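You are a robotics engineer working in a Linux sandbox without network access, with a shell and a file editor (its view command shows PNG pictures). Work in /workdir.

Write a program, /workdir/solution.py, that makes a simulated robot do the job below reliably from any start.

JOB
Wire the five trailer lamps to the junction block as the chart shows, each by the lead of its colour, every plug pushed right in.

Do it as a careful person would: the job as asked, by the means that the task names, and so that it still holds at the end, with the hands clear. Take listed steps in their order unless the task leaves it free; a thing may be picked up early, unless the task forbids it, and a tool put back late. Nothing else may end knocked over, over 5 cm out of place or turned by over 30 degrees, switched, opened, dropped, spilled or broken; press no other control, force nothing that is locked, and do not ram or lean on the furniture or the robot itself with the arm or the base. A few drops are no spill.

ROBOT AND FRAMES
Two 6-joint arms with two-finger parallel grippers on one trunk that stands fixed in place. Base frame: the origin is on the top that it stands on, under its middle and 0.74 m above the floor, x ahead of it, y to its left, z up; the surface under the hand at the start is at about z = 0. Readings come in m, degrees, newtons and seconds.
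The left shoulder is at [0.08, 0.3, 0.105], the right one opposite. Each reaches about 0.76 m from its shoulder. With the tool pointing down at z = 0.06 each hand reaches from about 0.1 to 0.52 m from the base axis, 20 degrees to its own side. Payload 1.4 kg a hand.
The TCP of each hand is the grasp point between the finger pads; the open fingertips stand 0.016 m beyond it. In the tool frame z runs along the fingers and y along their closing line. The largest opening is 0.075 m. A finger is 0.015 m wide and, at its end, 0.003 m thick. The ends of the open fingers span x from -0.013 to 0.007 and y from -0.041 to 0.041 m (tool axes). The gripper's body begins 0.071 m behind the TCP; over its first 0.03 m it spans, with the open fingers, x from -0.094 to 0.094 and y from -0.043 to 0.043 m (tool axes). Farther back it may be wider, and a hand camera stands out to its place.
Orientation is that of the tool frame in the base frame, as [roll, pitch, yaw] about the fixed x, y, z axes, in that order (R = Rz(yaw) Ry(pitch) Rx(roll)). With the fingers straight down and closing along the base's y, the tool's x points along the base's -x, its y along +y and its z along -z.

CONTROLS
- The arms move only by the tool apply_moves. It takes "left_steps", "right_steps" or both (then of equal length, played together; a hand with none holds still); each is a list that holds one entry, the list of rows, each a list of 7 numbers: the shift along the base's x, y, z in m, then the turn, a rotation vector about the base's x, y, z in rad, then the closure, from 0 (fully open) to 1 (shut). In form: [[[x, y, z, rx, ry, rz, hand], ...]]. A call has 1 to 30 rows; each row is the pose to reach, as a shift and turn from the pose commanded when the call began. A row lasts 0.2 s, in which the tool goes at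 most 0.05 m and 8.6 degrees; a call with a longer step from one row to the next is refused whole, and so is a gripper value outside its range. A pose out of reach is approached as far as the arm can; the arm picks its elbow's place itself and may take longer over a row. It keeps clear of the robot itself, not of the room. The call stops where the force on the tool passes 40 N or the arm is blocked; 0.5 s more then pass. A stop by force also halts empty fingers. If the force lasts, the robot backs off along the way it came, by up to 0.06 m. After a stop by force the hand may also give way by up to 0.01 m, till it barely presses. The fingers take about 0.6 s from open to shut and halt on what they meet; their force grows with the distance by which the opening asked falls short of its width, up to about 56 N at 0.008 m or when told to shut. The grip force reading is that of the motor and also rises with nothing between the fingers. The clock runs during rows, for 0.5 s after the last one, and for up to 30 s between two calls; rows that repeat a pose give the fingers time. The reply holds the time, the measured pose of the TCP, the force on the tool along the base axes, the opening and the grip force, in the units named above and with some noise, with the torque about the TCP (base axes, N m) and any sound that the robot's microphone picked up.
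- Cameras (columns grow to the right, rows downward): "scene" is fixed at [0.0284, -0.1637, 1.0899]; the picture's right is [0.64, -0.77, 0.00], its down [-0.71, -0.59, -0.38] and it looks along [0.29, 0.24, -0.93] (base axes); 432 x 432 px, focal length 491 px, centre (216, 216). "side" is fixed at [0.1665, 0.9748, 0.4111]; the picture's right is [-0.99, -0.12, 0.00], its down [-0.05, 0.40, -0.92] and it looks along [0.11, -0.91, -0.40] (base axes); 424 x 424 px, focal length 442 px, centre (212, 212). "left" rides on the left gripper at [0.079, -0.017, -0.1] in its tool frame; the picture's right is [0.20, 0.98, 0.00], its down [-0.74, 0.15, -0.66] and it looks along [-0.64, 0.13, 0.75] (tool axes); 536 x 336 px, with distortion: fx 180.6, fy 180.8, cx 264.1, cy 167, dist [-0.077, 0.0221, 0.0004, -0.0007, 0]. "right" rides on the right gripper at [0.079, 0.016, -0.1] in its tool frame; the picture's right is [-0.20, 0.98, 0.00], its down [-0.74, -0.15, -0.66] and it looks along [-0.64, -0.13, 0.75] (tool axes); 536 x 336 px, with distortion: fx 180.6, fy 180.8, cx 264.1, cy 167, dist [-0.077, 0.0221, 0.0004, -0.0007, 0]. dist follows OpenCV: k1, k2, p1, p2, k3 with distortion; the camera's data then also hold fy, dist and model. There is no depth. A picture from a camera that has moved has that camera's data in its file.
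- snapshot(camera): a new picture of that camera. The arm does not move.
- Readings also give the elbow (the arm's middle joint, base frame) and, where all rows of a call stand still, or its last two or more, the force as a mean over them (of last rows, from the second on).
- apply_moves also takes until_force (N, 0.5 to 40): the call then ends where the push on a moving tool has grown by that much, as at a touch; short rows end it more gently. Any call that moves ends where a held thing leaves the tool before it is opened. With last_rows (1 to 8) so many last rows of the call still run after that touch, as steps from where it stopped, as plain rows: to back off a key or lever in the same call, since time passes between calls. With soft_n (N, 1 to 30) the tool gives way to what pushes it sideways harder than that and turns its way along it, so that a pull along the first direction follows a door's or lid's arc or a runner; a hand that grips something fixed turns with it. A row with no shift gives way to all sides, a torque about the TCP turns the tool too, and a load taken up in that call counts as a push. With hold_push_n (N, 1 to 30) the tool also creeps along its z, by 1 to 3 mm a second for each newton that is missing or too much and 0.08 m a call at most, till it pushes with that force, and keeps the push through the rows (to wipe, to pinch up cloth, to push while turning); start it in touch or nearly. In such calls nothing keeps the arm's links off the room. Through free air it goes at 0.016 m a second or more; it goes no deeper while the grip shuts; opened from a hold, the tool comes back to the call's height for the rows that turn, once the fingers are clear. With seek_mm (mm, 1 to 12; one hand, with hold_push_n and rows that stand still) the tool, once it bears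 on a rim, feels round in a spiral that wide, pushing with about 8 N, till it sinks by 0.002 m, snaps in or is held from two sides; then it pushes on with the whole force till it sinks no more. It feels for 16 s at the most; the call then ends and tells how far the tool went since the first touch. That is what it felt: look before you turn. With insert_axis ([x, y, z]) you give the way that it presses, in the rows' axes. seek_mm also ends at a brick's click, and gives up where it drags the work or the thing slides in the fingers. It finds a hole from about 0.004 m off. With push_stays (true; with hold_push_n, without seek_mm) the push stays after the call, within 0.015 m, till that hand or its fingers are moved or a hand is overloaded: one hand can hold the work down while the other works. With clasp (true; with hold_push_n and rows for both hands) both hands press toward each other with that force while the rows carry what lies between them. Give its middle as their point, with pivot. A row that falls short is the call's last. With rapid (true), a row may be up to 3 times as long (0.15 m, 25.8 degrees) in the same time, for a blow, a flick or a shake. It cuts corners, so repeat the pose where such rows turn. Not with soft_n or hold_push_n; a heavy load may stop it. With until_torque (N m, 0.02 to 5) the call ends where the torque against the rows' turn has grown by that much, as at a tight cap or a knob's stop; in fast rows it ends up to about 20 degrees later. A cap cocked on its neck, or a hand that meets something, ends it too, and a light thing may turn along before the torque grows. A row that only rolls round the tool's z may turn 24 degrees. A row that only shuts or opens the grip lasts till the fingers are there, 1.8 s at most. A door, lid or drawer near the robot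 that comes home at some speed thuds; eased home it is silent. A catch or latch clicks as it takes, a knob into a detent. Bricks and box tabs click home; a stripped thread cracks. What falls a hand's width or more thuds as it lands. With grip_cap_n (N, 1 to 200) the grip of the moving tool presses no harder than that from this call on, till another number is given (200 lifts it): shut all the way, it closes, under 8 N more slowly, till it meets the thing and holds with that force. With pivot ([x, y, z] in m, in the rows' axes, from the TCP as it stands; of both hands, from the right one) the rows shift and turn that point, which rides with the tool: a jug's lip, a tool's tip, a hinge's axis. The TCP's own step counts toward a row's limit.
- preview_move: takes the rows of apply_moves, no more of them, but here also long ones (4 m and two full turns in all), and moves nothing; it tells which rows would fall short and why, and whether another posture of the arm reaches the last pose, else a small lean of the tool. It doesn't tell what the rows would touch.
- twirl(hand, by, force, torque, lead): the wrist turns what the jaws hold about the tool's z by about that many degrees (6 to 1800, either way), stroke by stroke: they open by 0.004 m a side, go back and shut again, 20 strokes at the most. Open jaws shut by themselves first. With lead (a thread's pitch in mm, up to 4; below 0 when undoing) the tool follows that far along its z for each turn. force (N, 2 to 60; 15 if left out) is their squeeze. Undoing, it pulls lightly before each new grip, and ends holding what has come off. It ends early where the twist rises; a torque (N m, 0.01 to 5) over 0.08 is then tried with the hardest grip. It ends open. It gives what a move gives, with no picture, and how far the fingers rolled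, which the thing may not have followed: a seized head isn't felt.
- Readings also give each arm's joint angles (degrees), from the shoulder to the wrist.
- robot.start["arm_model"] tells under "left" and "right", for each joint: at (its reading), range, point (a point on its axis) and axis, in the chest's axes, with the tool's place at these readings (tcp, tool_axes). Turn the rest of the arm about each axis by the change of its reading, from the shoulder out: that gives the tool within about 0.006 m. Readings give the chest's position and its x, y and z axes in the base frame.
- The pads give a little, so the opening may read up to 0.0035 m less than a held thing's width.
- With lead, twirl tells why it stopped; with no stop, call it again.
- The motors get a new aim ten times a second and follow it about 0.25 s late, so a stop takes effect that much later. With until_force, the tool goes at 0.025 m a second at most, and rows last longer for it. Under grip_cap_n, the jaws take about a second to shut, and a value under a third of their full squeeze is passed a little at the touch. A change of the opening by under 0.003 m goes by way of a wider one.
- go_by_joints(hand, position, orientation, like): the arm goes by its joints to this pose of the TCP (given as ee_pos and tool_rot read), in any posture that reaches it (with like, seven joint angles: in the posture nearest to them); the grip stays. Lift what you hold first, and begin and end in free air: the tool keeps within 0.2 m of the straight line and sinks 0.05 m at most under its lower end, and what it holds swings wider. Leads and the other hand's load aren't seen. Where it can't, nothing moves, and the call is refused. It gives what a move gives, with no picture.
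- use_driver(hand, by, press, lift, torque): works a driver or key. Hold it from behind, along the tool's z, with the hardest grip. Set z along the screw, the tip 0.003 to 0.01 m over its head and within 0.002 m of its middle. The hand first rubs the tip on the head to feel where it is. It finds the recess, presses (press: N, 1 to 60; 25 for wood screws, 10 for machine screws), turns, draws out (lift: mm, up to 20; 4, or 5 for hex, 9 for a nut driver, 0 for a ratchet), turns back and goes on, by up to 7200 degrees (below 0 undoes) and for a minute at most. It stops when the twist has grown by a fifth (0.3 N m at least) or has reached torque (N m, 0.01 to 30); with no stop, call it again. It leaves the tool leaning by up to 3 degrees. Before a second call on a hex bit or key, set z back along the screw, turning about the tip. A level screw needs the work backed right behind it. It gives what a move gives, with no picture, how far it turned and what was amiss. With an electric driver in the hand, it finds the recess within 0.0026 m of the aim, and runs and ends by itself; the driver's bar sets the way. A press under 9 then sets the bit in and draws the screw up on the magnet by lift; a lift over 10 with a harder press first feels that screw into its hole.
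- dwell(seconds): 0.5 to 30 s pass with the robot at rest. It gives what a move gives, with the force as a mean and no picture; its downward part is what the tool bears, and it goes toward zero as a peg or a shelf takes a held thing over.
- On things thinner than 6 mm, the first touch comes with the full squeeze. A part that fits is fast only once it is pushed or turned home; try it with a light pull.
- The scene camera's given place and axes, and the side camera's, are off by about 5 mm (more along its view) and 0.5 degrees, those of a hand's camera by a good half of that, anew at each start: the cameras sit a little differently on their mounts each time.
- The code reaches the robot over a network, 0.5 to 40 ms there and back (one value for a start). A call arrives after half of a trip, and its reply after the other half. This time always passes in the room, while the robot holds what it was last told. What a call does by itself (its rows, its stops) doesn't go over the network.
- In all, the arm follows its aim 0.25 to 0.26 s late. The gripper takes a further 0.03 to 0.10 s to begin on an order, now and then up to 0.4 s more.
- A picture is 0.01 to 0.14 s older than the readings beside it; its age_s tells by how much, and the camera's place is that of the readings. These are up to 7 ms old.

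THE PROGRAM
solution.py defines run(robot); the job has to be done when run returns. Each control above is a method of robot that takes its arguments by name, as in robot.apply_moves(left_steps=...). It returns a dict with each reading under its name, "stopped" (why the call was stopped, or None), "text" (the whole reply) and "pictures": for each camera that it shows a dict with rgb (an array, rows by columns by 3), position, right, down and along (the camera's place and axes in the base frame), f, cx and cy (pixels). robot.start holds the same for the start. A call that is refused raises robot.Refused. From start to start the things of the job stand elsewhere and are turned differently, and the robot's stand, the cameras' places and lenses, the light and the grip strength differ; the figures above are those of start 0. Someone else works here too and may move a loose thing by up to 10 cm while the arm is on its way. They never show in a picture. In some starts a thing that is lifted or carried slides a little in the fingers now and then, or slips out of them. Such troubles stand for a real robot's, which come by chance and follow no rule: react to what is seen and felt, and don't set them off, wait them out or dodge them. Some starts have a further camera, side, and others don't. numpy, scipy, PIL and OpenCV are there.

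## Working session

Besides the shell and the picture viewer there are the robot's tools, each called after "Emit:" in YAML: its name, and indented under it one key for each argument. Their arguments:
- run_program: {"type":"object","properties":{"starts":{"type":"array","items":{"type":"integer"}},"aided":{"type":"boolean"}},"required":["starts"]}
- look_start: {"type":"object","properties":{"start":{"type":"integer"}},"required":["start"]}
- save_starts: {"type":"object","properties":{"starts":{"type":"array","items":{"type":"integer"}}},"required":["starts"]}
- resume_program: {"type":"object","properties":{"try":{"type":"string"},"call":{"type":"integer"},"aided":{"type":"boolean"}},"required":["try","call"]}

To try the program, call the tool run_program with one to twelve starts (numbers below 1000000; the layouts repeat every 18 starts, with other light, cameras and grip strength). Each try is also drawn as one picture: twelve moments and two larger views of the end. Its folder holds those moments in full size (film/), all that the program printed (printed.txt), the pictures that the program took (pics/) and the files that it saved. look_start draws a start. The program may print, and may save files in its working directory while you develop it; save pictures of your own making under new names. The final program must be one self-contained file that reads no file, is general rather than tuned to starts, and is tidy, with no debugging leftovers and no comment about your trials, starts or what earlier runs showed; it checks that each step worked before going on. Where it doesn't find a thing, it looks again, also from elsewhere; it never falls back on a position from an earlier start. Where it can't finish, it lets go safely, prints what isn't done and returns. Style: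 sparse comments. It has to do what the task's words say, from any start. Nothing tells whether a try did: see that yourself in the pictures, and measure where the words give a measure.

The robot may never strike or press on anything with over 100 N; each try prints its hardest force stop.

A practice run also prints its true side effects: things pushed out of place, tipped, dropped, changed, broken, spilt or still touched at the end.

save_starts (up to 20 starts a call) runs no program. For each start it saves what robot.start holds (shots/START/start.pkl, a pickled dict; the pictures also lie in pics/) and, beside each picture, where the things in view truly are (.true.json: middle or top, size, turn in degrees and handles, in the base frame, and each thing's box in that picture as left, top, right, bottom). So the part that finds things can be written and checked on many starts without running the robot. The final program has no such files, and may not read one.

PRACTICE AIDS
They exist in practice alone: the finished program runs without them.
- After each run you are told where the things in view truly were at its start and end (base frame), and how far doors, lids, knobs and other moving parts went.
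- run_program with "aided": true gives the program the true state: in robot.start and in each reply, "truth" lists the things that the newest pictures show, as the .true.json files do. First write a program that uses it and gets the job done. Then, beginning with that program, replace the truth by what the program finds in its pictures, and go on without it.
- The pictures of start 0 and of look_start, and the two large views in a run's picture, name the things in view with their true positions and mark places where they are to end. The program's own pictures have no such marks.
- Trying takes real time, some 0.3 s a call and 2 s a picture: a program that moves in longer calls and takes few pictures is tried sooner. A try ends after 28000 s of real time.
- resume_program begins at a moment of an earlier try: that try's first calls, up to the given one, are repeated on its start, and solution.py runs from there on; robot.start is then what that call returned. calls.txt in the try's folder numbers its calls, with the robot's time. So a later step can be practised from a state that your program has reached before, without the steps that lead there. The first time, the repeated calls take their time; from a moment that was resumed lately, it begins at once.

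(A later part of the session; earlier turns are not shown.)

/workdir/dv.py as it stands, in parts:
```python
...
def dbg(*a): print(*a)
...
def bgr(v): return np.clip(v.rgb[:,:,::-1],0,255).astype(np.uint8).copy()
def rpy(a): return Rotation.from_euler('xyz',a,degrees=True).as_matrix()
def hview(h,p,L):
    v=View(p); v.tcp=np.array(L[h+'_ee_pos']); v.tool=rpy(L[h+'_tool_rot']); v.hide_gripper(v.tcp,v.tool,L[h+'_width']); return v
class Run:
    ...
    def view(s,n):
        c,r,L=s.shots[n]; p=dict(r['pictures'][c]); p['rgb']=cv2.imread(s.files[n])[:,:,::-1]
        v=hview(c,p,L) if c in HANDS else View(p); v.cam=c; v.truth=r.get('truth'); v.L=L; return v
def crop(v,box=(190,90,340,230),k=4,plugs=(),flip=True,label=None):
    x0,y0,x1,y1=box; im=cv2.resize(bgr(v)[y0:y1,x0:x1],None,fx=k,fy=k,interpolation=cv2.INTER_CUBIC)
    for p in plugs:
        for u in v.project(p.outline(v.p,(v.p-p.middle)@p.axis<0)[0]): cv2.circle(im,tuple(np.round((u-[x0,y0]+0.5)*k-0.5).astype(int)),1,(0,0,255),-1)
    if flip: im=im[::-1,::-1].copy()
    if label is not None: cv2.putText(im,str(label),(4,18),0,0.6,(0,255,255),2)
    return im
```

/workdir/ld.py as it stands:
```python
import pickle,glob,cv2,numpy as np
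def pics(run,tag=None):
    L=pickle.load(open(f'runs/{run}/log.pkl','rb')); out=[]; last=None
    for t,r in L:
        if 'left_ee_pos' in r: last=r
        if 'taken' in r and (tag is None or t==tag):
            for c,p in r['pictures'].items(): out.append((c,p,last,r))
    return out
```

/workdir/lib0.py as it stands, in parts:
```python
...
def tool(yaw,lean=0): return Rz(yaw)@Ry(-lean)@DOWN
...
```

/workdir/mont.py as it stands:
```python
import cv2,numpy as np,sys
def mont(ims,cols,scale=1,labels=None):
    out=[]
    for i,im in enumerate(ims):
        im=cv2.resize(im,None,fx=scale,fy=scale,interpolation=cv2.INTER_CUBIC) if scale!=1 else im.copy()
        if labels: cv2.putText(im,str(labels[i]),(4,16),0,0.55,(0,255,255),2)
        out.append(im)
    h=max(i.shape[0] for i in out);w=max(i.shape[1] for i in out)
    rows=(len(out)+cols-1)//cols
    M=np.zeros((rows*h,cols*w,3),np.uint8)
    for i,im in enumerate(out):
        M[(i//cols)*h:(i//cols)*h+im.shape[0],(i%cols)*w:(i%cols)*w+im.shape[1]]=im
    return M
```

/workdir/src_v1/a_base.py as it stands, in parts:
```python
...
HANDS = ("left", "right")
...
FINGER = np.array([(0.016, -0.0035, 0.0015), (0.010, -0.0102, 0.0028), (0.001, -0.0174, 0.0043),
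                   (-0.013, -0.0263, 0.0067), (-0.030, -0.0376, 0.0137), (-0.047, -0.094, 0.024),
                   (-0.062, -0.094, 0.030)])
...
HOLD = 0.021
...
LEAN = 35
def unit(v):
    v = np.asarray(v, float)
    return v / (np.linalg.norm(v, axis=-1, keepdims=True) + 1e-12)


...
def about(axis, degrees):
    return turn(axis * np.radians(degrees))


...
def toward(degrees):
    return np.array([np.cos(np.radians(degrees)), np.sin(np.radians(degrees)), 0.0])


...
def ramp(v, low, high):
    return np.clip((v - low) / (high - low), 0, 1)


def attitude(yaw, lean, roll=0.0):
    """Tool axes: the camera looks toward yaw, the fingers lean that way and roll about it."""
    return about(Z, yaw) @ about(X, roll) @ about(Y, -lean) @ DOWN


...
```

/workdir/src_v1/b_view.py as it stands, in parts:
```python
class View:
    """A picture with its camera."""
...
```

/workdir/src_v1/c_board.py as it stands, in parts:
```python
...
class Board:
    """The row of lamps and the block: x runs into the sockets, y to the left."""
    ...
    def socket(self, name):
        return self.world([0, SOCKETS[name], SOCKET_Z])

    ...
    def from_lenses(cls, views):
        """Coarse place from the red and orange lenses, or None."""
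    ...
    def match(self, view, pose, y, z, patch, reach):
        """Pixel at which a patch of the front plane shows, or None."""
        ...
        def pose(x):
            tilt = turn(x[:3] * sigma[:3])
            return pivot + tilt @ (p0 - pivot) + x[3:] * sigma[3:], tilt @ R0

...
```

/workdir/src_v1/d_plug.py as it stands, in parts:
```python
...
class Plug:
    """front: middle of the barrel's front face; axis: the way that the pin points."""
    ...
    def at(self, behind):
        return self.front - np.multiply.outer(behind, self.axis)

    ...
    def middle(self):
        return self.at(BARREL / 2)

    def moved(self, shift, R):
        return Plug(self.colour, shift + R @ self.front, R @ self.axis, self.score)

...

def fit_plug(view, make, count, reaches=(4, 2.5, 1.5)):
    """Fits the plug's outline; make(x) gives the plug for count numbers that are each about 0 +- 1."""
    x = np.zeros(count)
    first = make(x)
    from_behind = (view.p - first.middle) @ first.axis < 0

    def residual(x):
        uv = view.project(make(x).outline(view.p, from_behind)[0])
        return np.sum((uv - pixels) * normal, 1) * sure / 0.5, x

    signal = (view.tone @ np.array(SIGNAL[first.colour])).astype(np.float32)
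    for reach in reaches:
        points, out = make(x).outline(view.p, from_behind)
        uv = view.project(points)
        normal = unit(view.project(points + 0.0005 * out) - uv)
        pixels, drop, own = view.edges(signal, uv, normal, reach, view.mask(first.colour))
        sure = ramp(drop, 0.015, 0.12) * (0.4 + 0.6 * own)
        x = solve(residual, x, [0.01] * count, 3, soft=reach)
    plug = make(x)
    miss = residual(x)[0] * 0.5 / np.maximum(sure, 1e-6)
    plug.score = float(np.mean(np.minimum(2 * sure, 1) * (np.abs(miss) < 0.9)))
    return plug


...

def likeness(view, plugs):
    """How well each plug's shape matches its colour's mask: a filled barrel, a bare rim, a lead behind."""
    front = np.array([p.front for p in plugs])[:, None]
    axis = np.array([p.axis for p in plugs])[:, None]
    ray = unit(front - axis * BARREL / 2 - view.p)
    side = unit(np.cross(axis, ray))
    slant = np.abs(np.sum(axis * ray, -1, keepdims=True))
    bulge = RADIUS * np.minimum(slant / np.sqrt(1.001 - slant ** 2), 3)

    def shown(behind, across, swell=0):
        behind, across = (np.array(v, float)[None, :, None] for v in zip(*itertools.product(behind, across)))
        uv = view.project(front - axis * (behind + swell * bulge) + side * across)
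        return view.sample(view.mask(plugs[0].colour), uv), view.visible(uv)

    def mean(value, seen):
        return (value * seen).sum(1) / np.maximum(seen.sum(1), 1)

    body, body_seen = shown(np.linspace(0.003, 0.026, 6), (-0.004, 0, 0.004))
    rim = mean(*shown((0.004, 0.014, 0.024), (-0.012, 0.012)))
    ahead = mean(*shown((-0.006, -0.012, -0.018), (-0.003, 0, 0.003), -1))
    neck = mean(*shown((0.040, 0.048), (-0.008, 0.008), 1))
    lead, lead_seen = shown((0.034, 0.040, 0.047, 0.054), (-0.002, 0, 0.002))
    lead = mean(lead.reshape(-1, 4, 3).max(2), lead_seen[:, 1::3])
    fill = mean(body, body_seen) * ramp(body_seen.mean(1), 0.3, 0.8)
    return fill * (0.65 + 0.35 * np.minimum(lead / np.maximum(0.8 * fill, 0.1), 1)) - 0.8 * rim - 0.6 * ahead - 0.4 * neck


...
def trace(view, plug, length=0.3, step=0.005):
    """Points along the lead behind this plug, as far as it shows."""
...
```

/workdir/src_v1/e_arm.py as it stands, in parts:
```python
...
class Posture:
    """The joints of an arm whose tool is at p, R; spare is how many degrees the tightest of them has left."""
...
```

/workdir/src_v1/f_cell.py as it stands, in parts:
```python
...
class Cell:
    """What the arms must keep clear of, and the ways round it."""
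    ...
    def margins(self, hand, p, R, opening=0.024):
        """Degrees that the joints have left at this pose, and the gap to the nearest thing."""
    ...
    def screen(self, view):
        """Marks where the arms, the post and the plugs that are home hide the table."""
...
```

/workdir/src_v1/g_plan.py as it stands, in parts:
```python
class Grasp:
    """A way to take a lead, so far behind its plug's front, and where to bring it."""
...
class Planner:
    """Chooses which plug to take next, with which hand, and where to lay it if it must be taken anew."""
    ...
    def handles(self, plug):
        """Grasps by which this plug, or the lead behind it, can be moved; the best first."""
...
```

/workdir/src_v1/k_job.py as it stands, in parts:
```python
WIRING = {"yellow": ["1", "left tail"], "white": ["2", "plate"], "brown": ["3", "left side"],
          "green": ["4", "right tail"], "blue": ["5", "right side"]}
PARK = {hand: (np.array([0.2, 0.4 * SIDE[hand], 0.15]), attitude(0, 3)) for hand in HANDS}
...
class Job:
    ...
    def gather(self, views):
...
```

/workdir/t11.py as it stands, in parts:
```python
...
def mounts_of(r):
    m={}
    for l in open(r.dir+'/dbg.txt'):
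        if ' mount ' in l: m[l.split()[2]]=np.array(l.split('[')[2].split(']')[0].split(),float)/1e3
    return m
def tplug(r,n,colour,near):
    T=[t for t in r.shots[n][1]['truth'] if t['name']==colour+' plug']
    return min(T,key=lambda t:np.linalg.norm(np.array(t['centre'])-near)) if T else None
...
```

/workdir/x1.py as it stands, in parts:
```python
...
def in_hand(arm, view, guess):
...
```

```bash
cd /workdir && python3 - <<'E'
import pickle,glob,re,collections
C=collections.Counter()
for f in glob.glob('runs/00[3-6]*/log.pkl'):
    for e in pickle.load(open(f,'rb')):
        if len(e)==4 and e[0]=='apply_moves':
            for l in e[3]['text'].split('\n'):
                if not re.match(r'(time|left_|right_|chest|(left|right) joints allow)',l): C[re.sub(r'[-\d.]+','#',l).replace('left','H').replace('right','H')[:260]]+=1
for k,v in C.most_common(25): print(v,k)
E
cat > t14.py <<'E'
from dv import *
class Fake:
    def __init__(s,i): s.start=pickle.load(open(f'shots/{i}/start.pkl','rb'))
for i,h,pt,hd,roll in((9,'left',(241,299),91,9),(4,'right',(170,-345),-87.5,-9)):
    r=Fake(i); J=Job(r)
    J.board=Board.from_lenses([View(p) for p in r.start['pictures'].values()]); J.cell=Cell(J.board,J.arms)
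    for hh,a in J.arms.items(): a.p,a.R=PARK[hh]; a.opening=0.03
    g=Grasp(h,None,HOLD,np.array([*pt,6.5])/1e3,toward(hd),roll=roll); p,R=g.pose()
    for dz in (0,.03,.05,.08,.115): print(i,dz,[np.round(J.cell.margins(h,p+dz*Z-b*toward(hd),R),3) for b in (0,.015)], Posture(h,p+dz*Z,R).twist)
E
python3 t14.py
```

```text
762 stops so far: #, the hardest at # N
168 stops so far: #
95 stopped in row # (H hand): the force on the tool changed by as much as was asked; the commanded pose now lies on the row's line, as far along as the tool got
35 heard: snap
31 stopped in row # (H hand): the arm was blocked; the commanded pose is now the measured one
21 stopped in row # (H hand): the force on the tool passed its limit at # N (the readings are from after the stop); the commanded pose is now the measured one
14 H hand out of reach, approached as far as the arm can: row # (row #: joint # at its end (# is at the shoulder); short by # m and # degrees)
8 H hand out of reach, approached as far as the arm can: row # (row #: joint #, # at its end (# is at the shoulder); short by # m and # degrees)
5 the H tool went since the first touch: [#, #, #]
4 H hand out of reach, approached as far as the arm can: row # (row #: the arm would meet the robot's body; short by # m and # degrees)
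2 stopped in row # (H hand): it sank and bears again, or is held from two sides; the commanded pose is now the measured one
9 0 [array([7.03, 0.1 ]), array([3.12, 0.1 ])] -110.97034914378716
9 0.03 [array([7.03, 0.1 ]), array([3.12, 0.1 ])] -110.97034914378716
9 0.05 [array([7.03, 0.1 ]), array([3.12, 0.1 ])] -110.97034914378716
9 0.08 [array([0.94, 0.1 ]), array([-0.64, -1.  ])] -110.97034914378716
9 0.115 [array([-7.13, -1.  ]), array([-8.7, -1. ])] -110.97034914378716
4 0 [array([14.33,  0.03]), array([13.55,  0.03])] 97.2919549547386
4 0.03 [array([13.77,  0.03]), array([11.09,  0.03])] 97.2919549547386
4 0.05 [array([8.56, 0.03]), array([5.85, 0.03])] 97.2919549547386
4 0.08 [array([1.3 , 0.04]), array([-1.47, -1.  ])] 97.2919549547386
4 0.115 [array([-6.57, -1.  ]), array([-9.41, -1.  ])] 97.2919549547386
```

```bash
cd /workdir && python3 - <<'E'
s=open('src/d_plug.py').read()
s=s.replace('''def fit_plug(view, make, count, reaches=(4, 2.5, 1.5)):''','''def fit_plug(view, make, count, reaches=(4, 2.5, 1.5), shown=None, start=None):''')
s=s.replace('''    x = np.zeros(count)
    first = make(x)''','''    x = np.zeros(count) if start is None else np.array(start, float)
    first = make(x)''')
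s=s.replace('''        sure = ramp(drop, 0.015, 0.12) * (0.4 + 0.6 * own)
''','''        free = np.ones(len(points), bool) if shown is None else shown(points)
        sure = ramp(drop, 0.015, 0.12) * (0.4 + 0.6 * own) * free
''')
s=s.replace('''    plug.score = float(np.mean(np.minimum(2 * sure, 1) * (np.abs(miss) < 0.9)))
''','''    plug.score = float(np.sum(np.minimum(2 * sure, 1) * (np.abs(miss) < 0.9)) / max(free.sum(), 12))
''')
s=s.replace('''def likeness(''','''def in_hand(view, tcp, tool, held, slack=(0.004, 0.001, 3.0)):
    """Refines a held plug, in the tool's frame; slack: how far it may have slid along, across and turned."""
    eye = (view.p - tcp) @ tool
    across = np.cross(held.axis, Y)

    def make(x):
        axis = about(Y, slack[2] * x[2]) @ held.axis
        pad = held.at(HOLD) + slack[0] * x[0] * held.axis + slack[1] * x[1] * across + 0.0004 * x[3] * Y
        return Plug(held.colour, pad + HOLD * axis, axis).moved(tcp, tool)

    def shown(points):
        points = (points - tcp) @ tool
        hidden = np.zeros(len(points), bool)
        for y in (0.005, 0.0065, 0.009):
            x, _, z = (eye + (points - eye) * ((y * np.sign(eye[1]) - eye[1]) / (points[:, 1] - eye[1]))[:, None]).T
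            hidden |= (z < 0.0165) & (x < 0.008) & (x > np.interp(-z, -FINGER[:, 0], FINGER[:, 1])) & (z < points[:, 2] + 0.003)
        return ~hidden

    return fit_plug(view, make, 4, (3, 2, 1.5), shown).moved(-tool.T @ tcp, tool.T)


def likeness(''')
open('src/d_plug.py','w').write(s)
E
cat > t15.py <<'E'
from t11 import *
def toolview(r,n,mounts):
    v=r.view(n); c=v.cam; S=r.calls[0][2]; v0=View(dict(S['pictures'][c],rgb=v.rgb)); R0=rpy(S[c+'_tool_rot']); eye=((v0.p-S[c+'_ee_pos'])@R0, R0.T@v0.R)
    R=v.R@eye[1].T; p=v.p-R@eye[0]; v.p=v.p+R@mounts[c]; return v,p,R
if __name__=='__main__':
  A=attitude(0,LEAN); ims=[]; E=[]
  for name in sys.argv[1:]:
    r=Run(name); line=[l for l in open(r.dir+'/dbg.txt') if ' board ' in l][0]; M=mounts_of(r)
    B=Board(np.array(line.split('[')[2].split(']')[0].split(),float)/1e3,int(line.split()[-1]))
    o=np.mean([np.array(tplug(r,n,k['colour'],B.socket(k['name']))['centre'])-B.socket(k['name']) for n,ks in r.keeps.items() for t,k in ks if t=='seat'],0)
    for n,ks in r.keeps.items():
        for tag,k in ks:
            if tag=='ref': new=n
            if tag!='held' or not new: continue
            p,R=k['tool']; t=tplug(r,n,k['colour'],p); true=A@R.T@(np.array(t['centre'])-o-0.0155*X-p)
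            est=Plug(k['colour'],k['front'],k['axis']); v,tp,tR=toolview(r,new,M); eye=(v.p-tp)@tR; ray=est.middle-eye
            prior=est.moved(ray*0.0017/-(A@ray)[2],np.eye(3)); out=[]
            for m in (new,n-2,n):
                v,tp,tR=toolview(r,m,M); f=in_hand(v,tp,tR,prior,(0.005,0.002,4)); out.append(f)
                if m!=n: ims.append(crop(v,(225,125,305,205),3,[f.moved(tp,tR)],label='%d %.2f'%(m,f.score)))
            ray=unit(A@ray); up=np.array([-ray[2],0,ray[0]])
            def e(f): d=(true-A@f.at(0.0155))*1e3; return [d@ray,d@up]
            E.append(e(prior)+sum((e(f) for f in out),[]))
            print(name[-1],n,k['colour'][:2],'prior',np.round(e(prior),1),*[' %5.1f %4.1f t%d s%.1f|'%(*e(f),90-np.degrees(np.arcsin((A@f.axis)[2])),f.score) for f in out],'tilt',t['tilt']); new=0
  print(np.median(E,0),np.std(E,0))
  ims=ims[:48]
  cv2.imwrite('v/a.png',np.vstack([np.hstack((ims[i:i+8]+[0*ims[0]]*8)[:8]) for i in range(0,len(ims),8)]))
E
python3 t15.py 006_start0 006_start2 006_start4 006_start9
```

```text
0 52 bl prior [2.2 1.7]    0.7  0.2 t93 s0.3|    0.1 -0.1 t94 s0.3|    1.6  1.1 t94 s0.3| tilt 92
0 80 br prior [2.4 0.6]    4.1  0.8 t89 s0.6|    3.7  1.3 t88 s0.7|    4.0  0.9 t88 s0.6| tilt 94
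0 121 gr prior [-1.7 -2.8]    0.3 -1.9 t97 s0.2|   -1.1 -2.2 t94 s0.4|   -1.6 -2.5 t96 s0.3| tilt 99
0 200 bl prior [6.3 2.4]    1.3  1.8 t89 s0.3|   -3.8  0.7 t90 s0.2|    1.9  1.5 t90 s0.4| tilt 91
0 237 gr prior [ 2.9 -0. ]    3.0  0.3 t90 s0.5|    3.0  0.4 t89 s0.6|    3.6  0.4 t90 s0.6| tilt 91
0 276 br prior [-0.2  2. ]    1.7  1.8 t88 s0.7|    3.0  2.4 t87 s0.5|    2.1  2.0 t89 s0.6| tilt 91
0 313 wh prior [-0.6 -3.3]   -1.5 -2.2 t96 s0.4|   -2.1 -2.7 t99 s0.4|   -2.2 -2.3 t97 s0.4| tilt 89
0 345 wh prior [4.5 1.2]    4.6  0.8 t88 s0.3|   11.5  2.1 t83 s0.2|   -0.1 -0.5 t93 s0.4| tilt 91
0 401 ye prior [3.9 1.4]    0.2  0.2 t90 s0.5|    2.8  0.9 t88 s0.6|    0.5  0.5 t89 s0.6| tilt 90
0 515 ye prior [6.8 1.7]    2.8  0.9 t93 s0.5|    2.2  1.2 t94 s0.5|    2.0  0.3 t98 s0.4| tilt 91
0 600 gr prior [1.3 0.7]    4.1  0.3 t91 s0.3|   -1.8 -1.2 t94 s0.4|   -3.5 -1.9 t96 s0.4| tilt 98
2 36 br prior [ 1.7 -0.5]    2.1  0.5 t89 s0.5|    2.5  0.5 t89 s0.5|    2.1  0.4 t88 s0.5| tilt 91
2 72 bl prior [4.4 0.9]   -0.0 -0.1 t89 s0.3|    2.8  0.1 t93 s0.2|    2.3  0.1 t92 s0.4| tilt 91
2 138 wh prior [ 2.8 -0.9]    3.4 -1.8 t95 s0.3|   -0.3 -2.0 t95 s0.3|    1.7 -1.0 t93 s0.4| tilt 89
2 172 gr prior [2.8 1.6]   -0.1 -0.6 t94 s0.3|   -1.4 -0.2 t94 s0.3|   -1.8 -0.5 t92 s0.3| tilt 93
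2 218 wh prior [6.2 1.8]    5.8  0.4 t93 s0.3|    8.0 -0.4 t83 s0.2|    1.9  0.5 t91 s0.4| tilt 90
2 255 ye prior [-1.1  0.2]    4.0  0.2 t88 s0.7|    3.7  0.4 t87 s0.7|    4.1  0.4 t87 s0.8| tilt 91
2 282 ye prior [5.9 1.2]    5.1  0.8 t92 s0.3|    1.3  0.9 t91 s0.5|    3.2  1.2 t90 s0.5| tilt 93
2 358 ye prior [5.2 1.1]    3.2  0.1 t92 s0.4|    4.7  0.8 t91 s0.6|    4.4  0.6 t91 s0.6| tilt 90
2 414 br prior [-1.3  1.9]    0.4  0.7 t85 s0.7|    1.0  1.6 t86 s0.7|    1.4  1.0 t85 s0.8| tilt 92
2 459 bl prior [6.9 0.7]    1.4  0.2 t89 s0.4|   -0.2  0.6 t89 s0.4|    0.0  0.2 t90 s0.6| tilt 91
2 532 gr prior [3.2 0.8]    2.3 -0.1 t92 s0.3|    3.4  0.3 t87 s0.7|    0.8 -0.2 t87 s0.7| tilt 93
4 36 bl prior [-2.7  0.4]   -1.6  1.3 t93 s0.2|   -5.9 -1.4 t97 s0.1|   -5.5 -2.9 t97 s0.2| tilt 95
4 74 gr prior [0.4 0.5]    1.8  1.0 t90 s0.4|   -0.8 -0.1 t93 s0.5|    0.5  0.8 t91 s0.5| tilt 94
4 111 wh prior [-11.7  -5. ]  -10.8 -7.6 t88 s0.2|   -8.4 -2.8 t96 s0.2|  -16.7 -9.3 t82 s0.3| tilt 90
4 153 bl prior [ 4.9 -1. ]    4.5 -0.4 t91 s0.3|    1.2 -0.0 t87 s0.5|    2.6 -0.8 t90 s0.5| tilt 97
4 231 bl prior [ 0.1 -2.3]   -1.6  0.2 t90 s0.3|   -1.7  0.3 t91 s0.5|   -0.8 -1.6 t93 s0.4| tilt 100
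4 320 bl prior [ 0.4 -0.7]    1.3  0.3 t84 s0.5|    0.6  0.1 t88 s0.3|    2.2  0.3 t85 s0.6| tilt 96
4 359 br prior [-1.2  2.2]    1.0  2.3 t86 s0.6|    1.4  2.6 t88 s0.5|    2.8  2.5 t88 s0.6| tilt 93
4 435 ye prior [-4.2 -3. ]    2.5  0.5 t87 s0.6|    7.6  0.6 t91 s0.5|    7.6  0.5 t91 s0.7| tilt 98
4 463 br prior [-5.6 -1.7]    0.7  0.7 t87 s0.5|    3.6  0.6 t87 s0.5|    3.0  0.5 t88 s0.5| tilt 95
9 36 br prior [-1.7  1.6]    0.1  1.4 t85 s0.4|    3.3  2.2 t90 s0.5|    1.2  1.7 t87 s0.6| tilt 91
9 65 br prior [-7.3 -0.6]   -7.7 -2.7 t97 s0.4|    2.9  1.6 t89 s0.4|    2.4  1.2 t89 s0.4| tilt 95
9 95 bl prior [-0.5  0.2]    0.9 -0.0 t90 s0.4|   -3.5 -2.0 t96 s0.3|   -3.5 -1.3 t96 s0.2| tilt 95
9 122 gr prior [0.1 1.5]    0.2  0.1 t94 s0.3|   -2.8 -0.8 t94 s0.4|   -1.0  0.2 t92 s0.5| tilt 93
9 160 wh prior [2.7 1.3]    4.7  1.0 t89 s0.4|    1.3  1.6 t87 s0.5|   -0.1  0.2 t85 s0.4| tilt 93
9 189 wh prior [5.  1.7]    8.3  1.3 t87 s0.3|    1.9 -3.1 t80 s0.3|    0.1  1.2 t90 s0.5| tilt 90
9 232 bl prior [2.2 1.4]   -0.2  0.6 t89 s0.4|   -1.5  1.3 t91 s0.3|   -0.6 -0.0 t91 s0.5| tilt 94
[1.94 0.75 1.33 0.32 1.3  0.38 1.5  0.35] [3.98 1.7  3.33 1.63 3.68 1.44 3.75 1.93]
```

View /workdir/v/a.png

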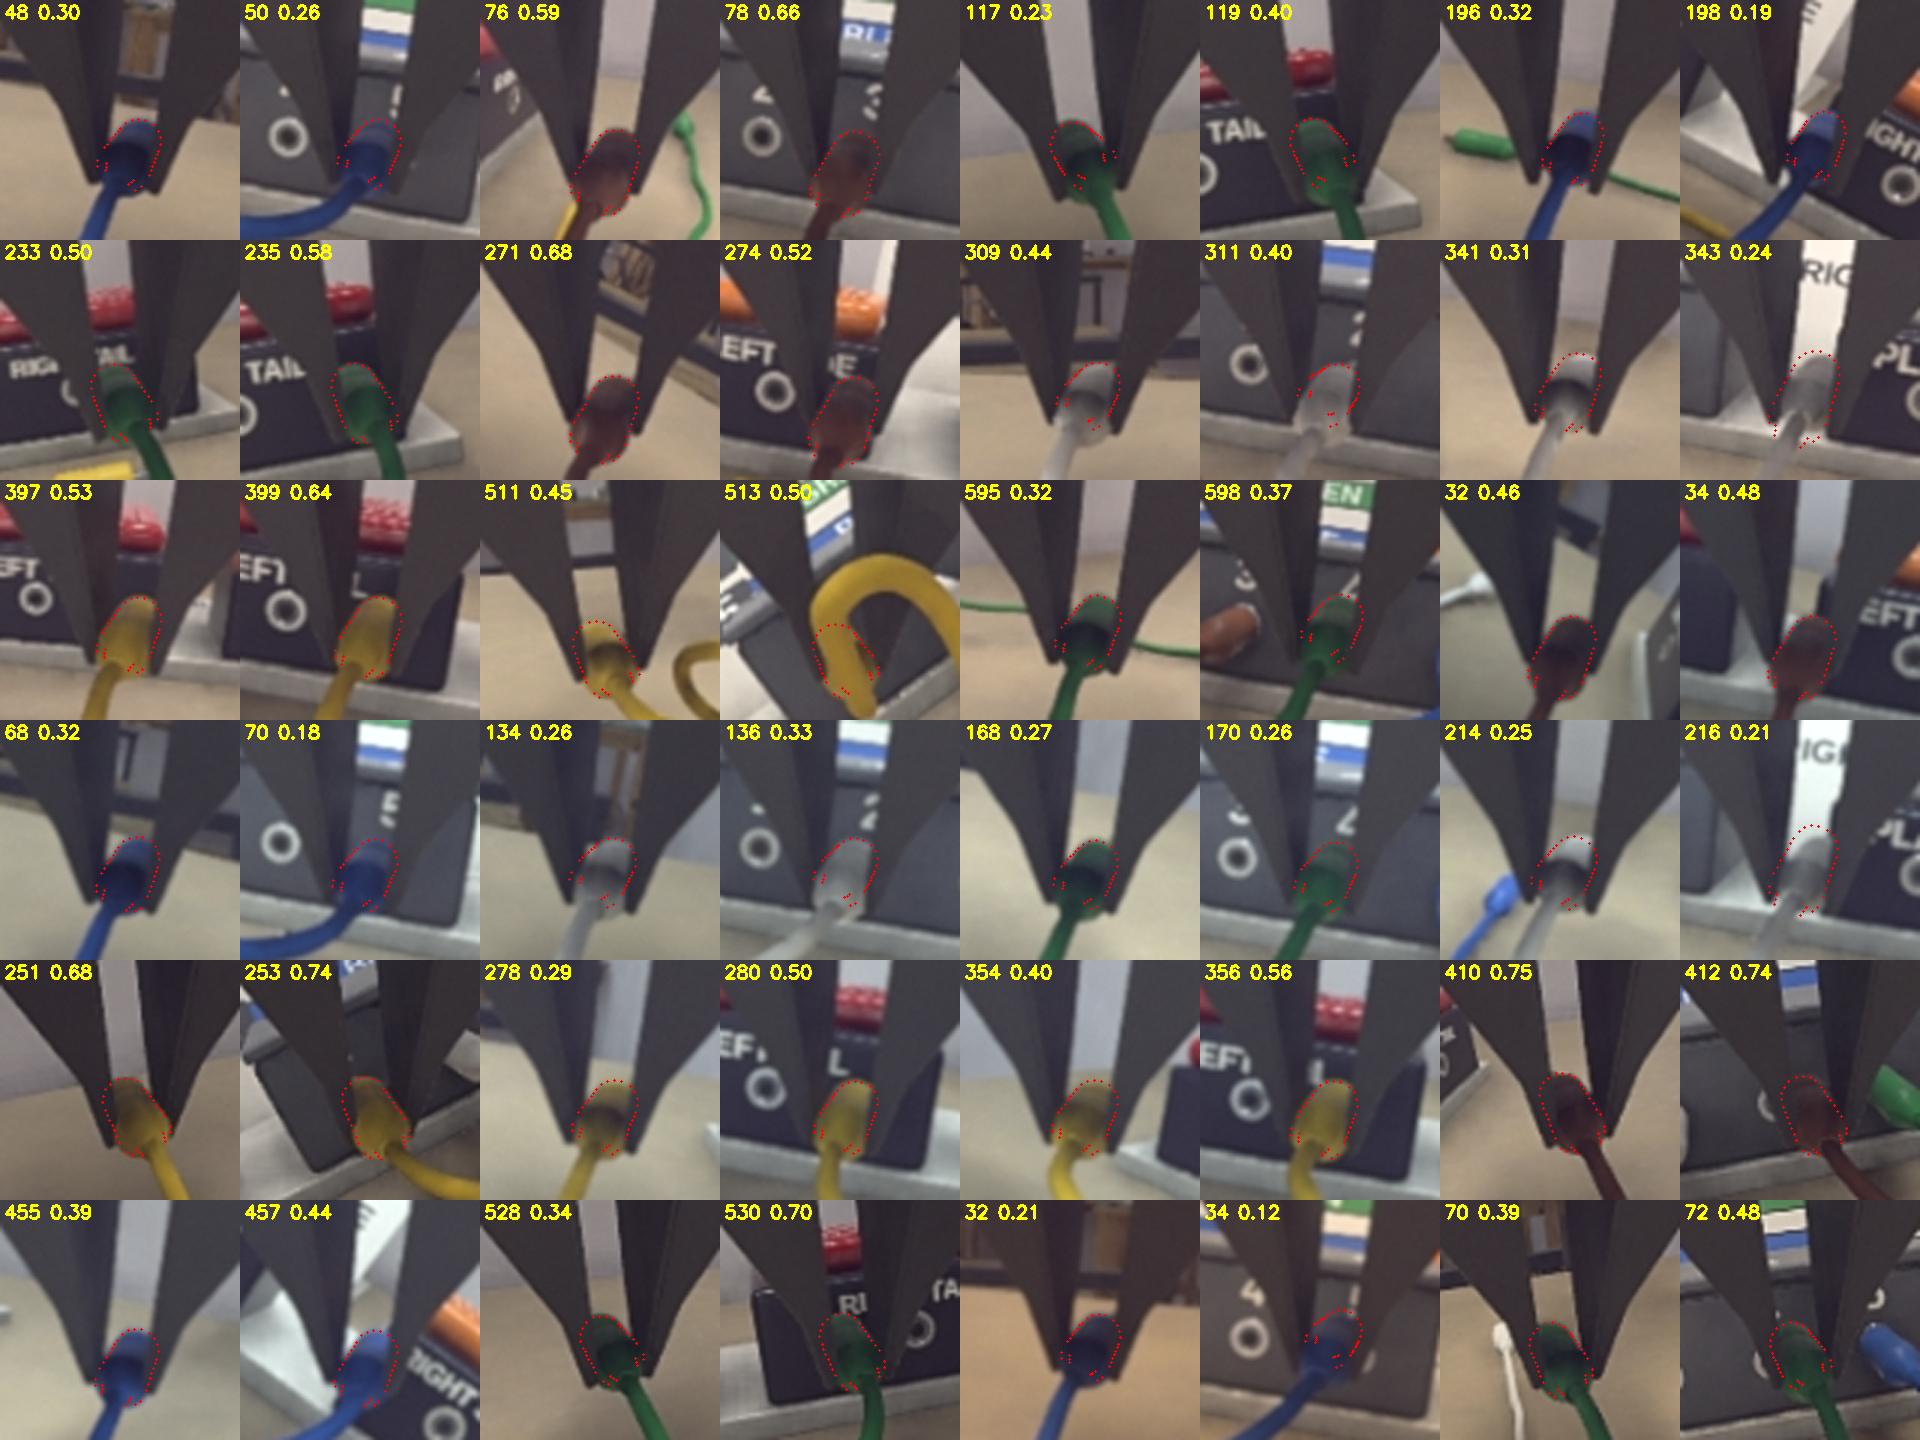

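```bash
cd /workdir && cat > t14.py <<'E'
from dv import *
class Fake:
    def __init__(s,i): s.start=pickle.load(open(f'shots/{i}/start.pkl','rb'))
ims=[]
for i,c,y in((8,'white',.4),(13,'green',.15),(16,'white',.35)):
    r=Fake(i); J=Job(r)
    J.board=Board.from_lenses([View(p) for p in r.start['pictures'].values()]); J.cell=Cell(J.board,J.arms); J.planner=Planner(J.cell); J.wiring={c:WIRING[c]}
    J.views=[J.cell.screen(View(p) if k not in HANDS else hview(k,p,r.start)) for k,p in r.start['pictures'].items()]
    for hh,a in J.arms.items(): a.p,a.R=PARK[hh]; a.opening=0.03
    J.gather(J.views); p=min(J.plugs,key=lambda p:abs(p.middle[1]-y)); G,line=J.planner.handles(p)
    print(i,J.board.origin,'view',p.view.p,'line',len(line),[len(trace(v,p)) for v in J.views],[(g.hand[0],round(g.behind,3),g.flip,round(g.cost,1)) for g in G[:10]])
    ims.append(cv2.resize(bgr(J.views[0]),(600,600)))
cv2.imwrite('v/a.png',np.hstack(ims))
E
python3 t14.py
```

```text
plugs wh(111,400|90|1.00) wh(111,-200|-90|1.00)
8 [0.33 0.05 0.  ] view [-0.04  0.18  1.07] line 2 [0, 0, 0, 2] []
plugs gr(296,-423|-102|1.00) gr(415,150|92|0.93)
13 [0.43 0.1  0.  ] view [0.32 0.28 0.23] line 27 [14, 0, 27, 5] []
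plugs wh(127,-249|-88|1.00) wh(124,349|94|0.76)
16 [0.37 0.   0.  ] view [-0.81  1.1   0.85] line 8 [0, 0, 0, 8] []
```

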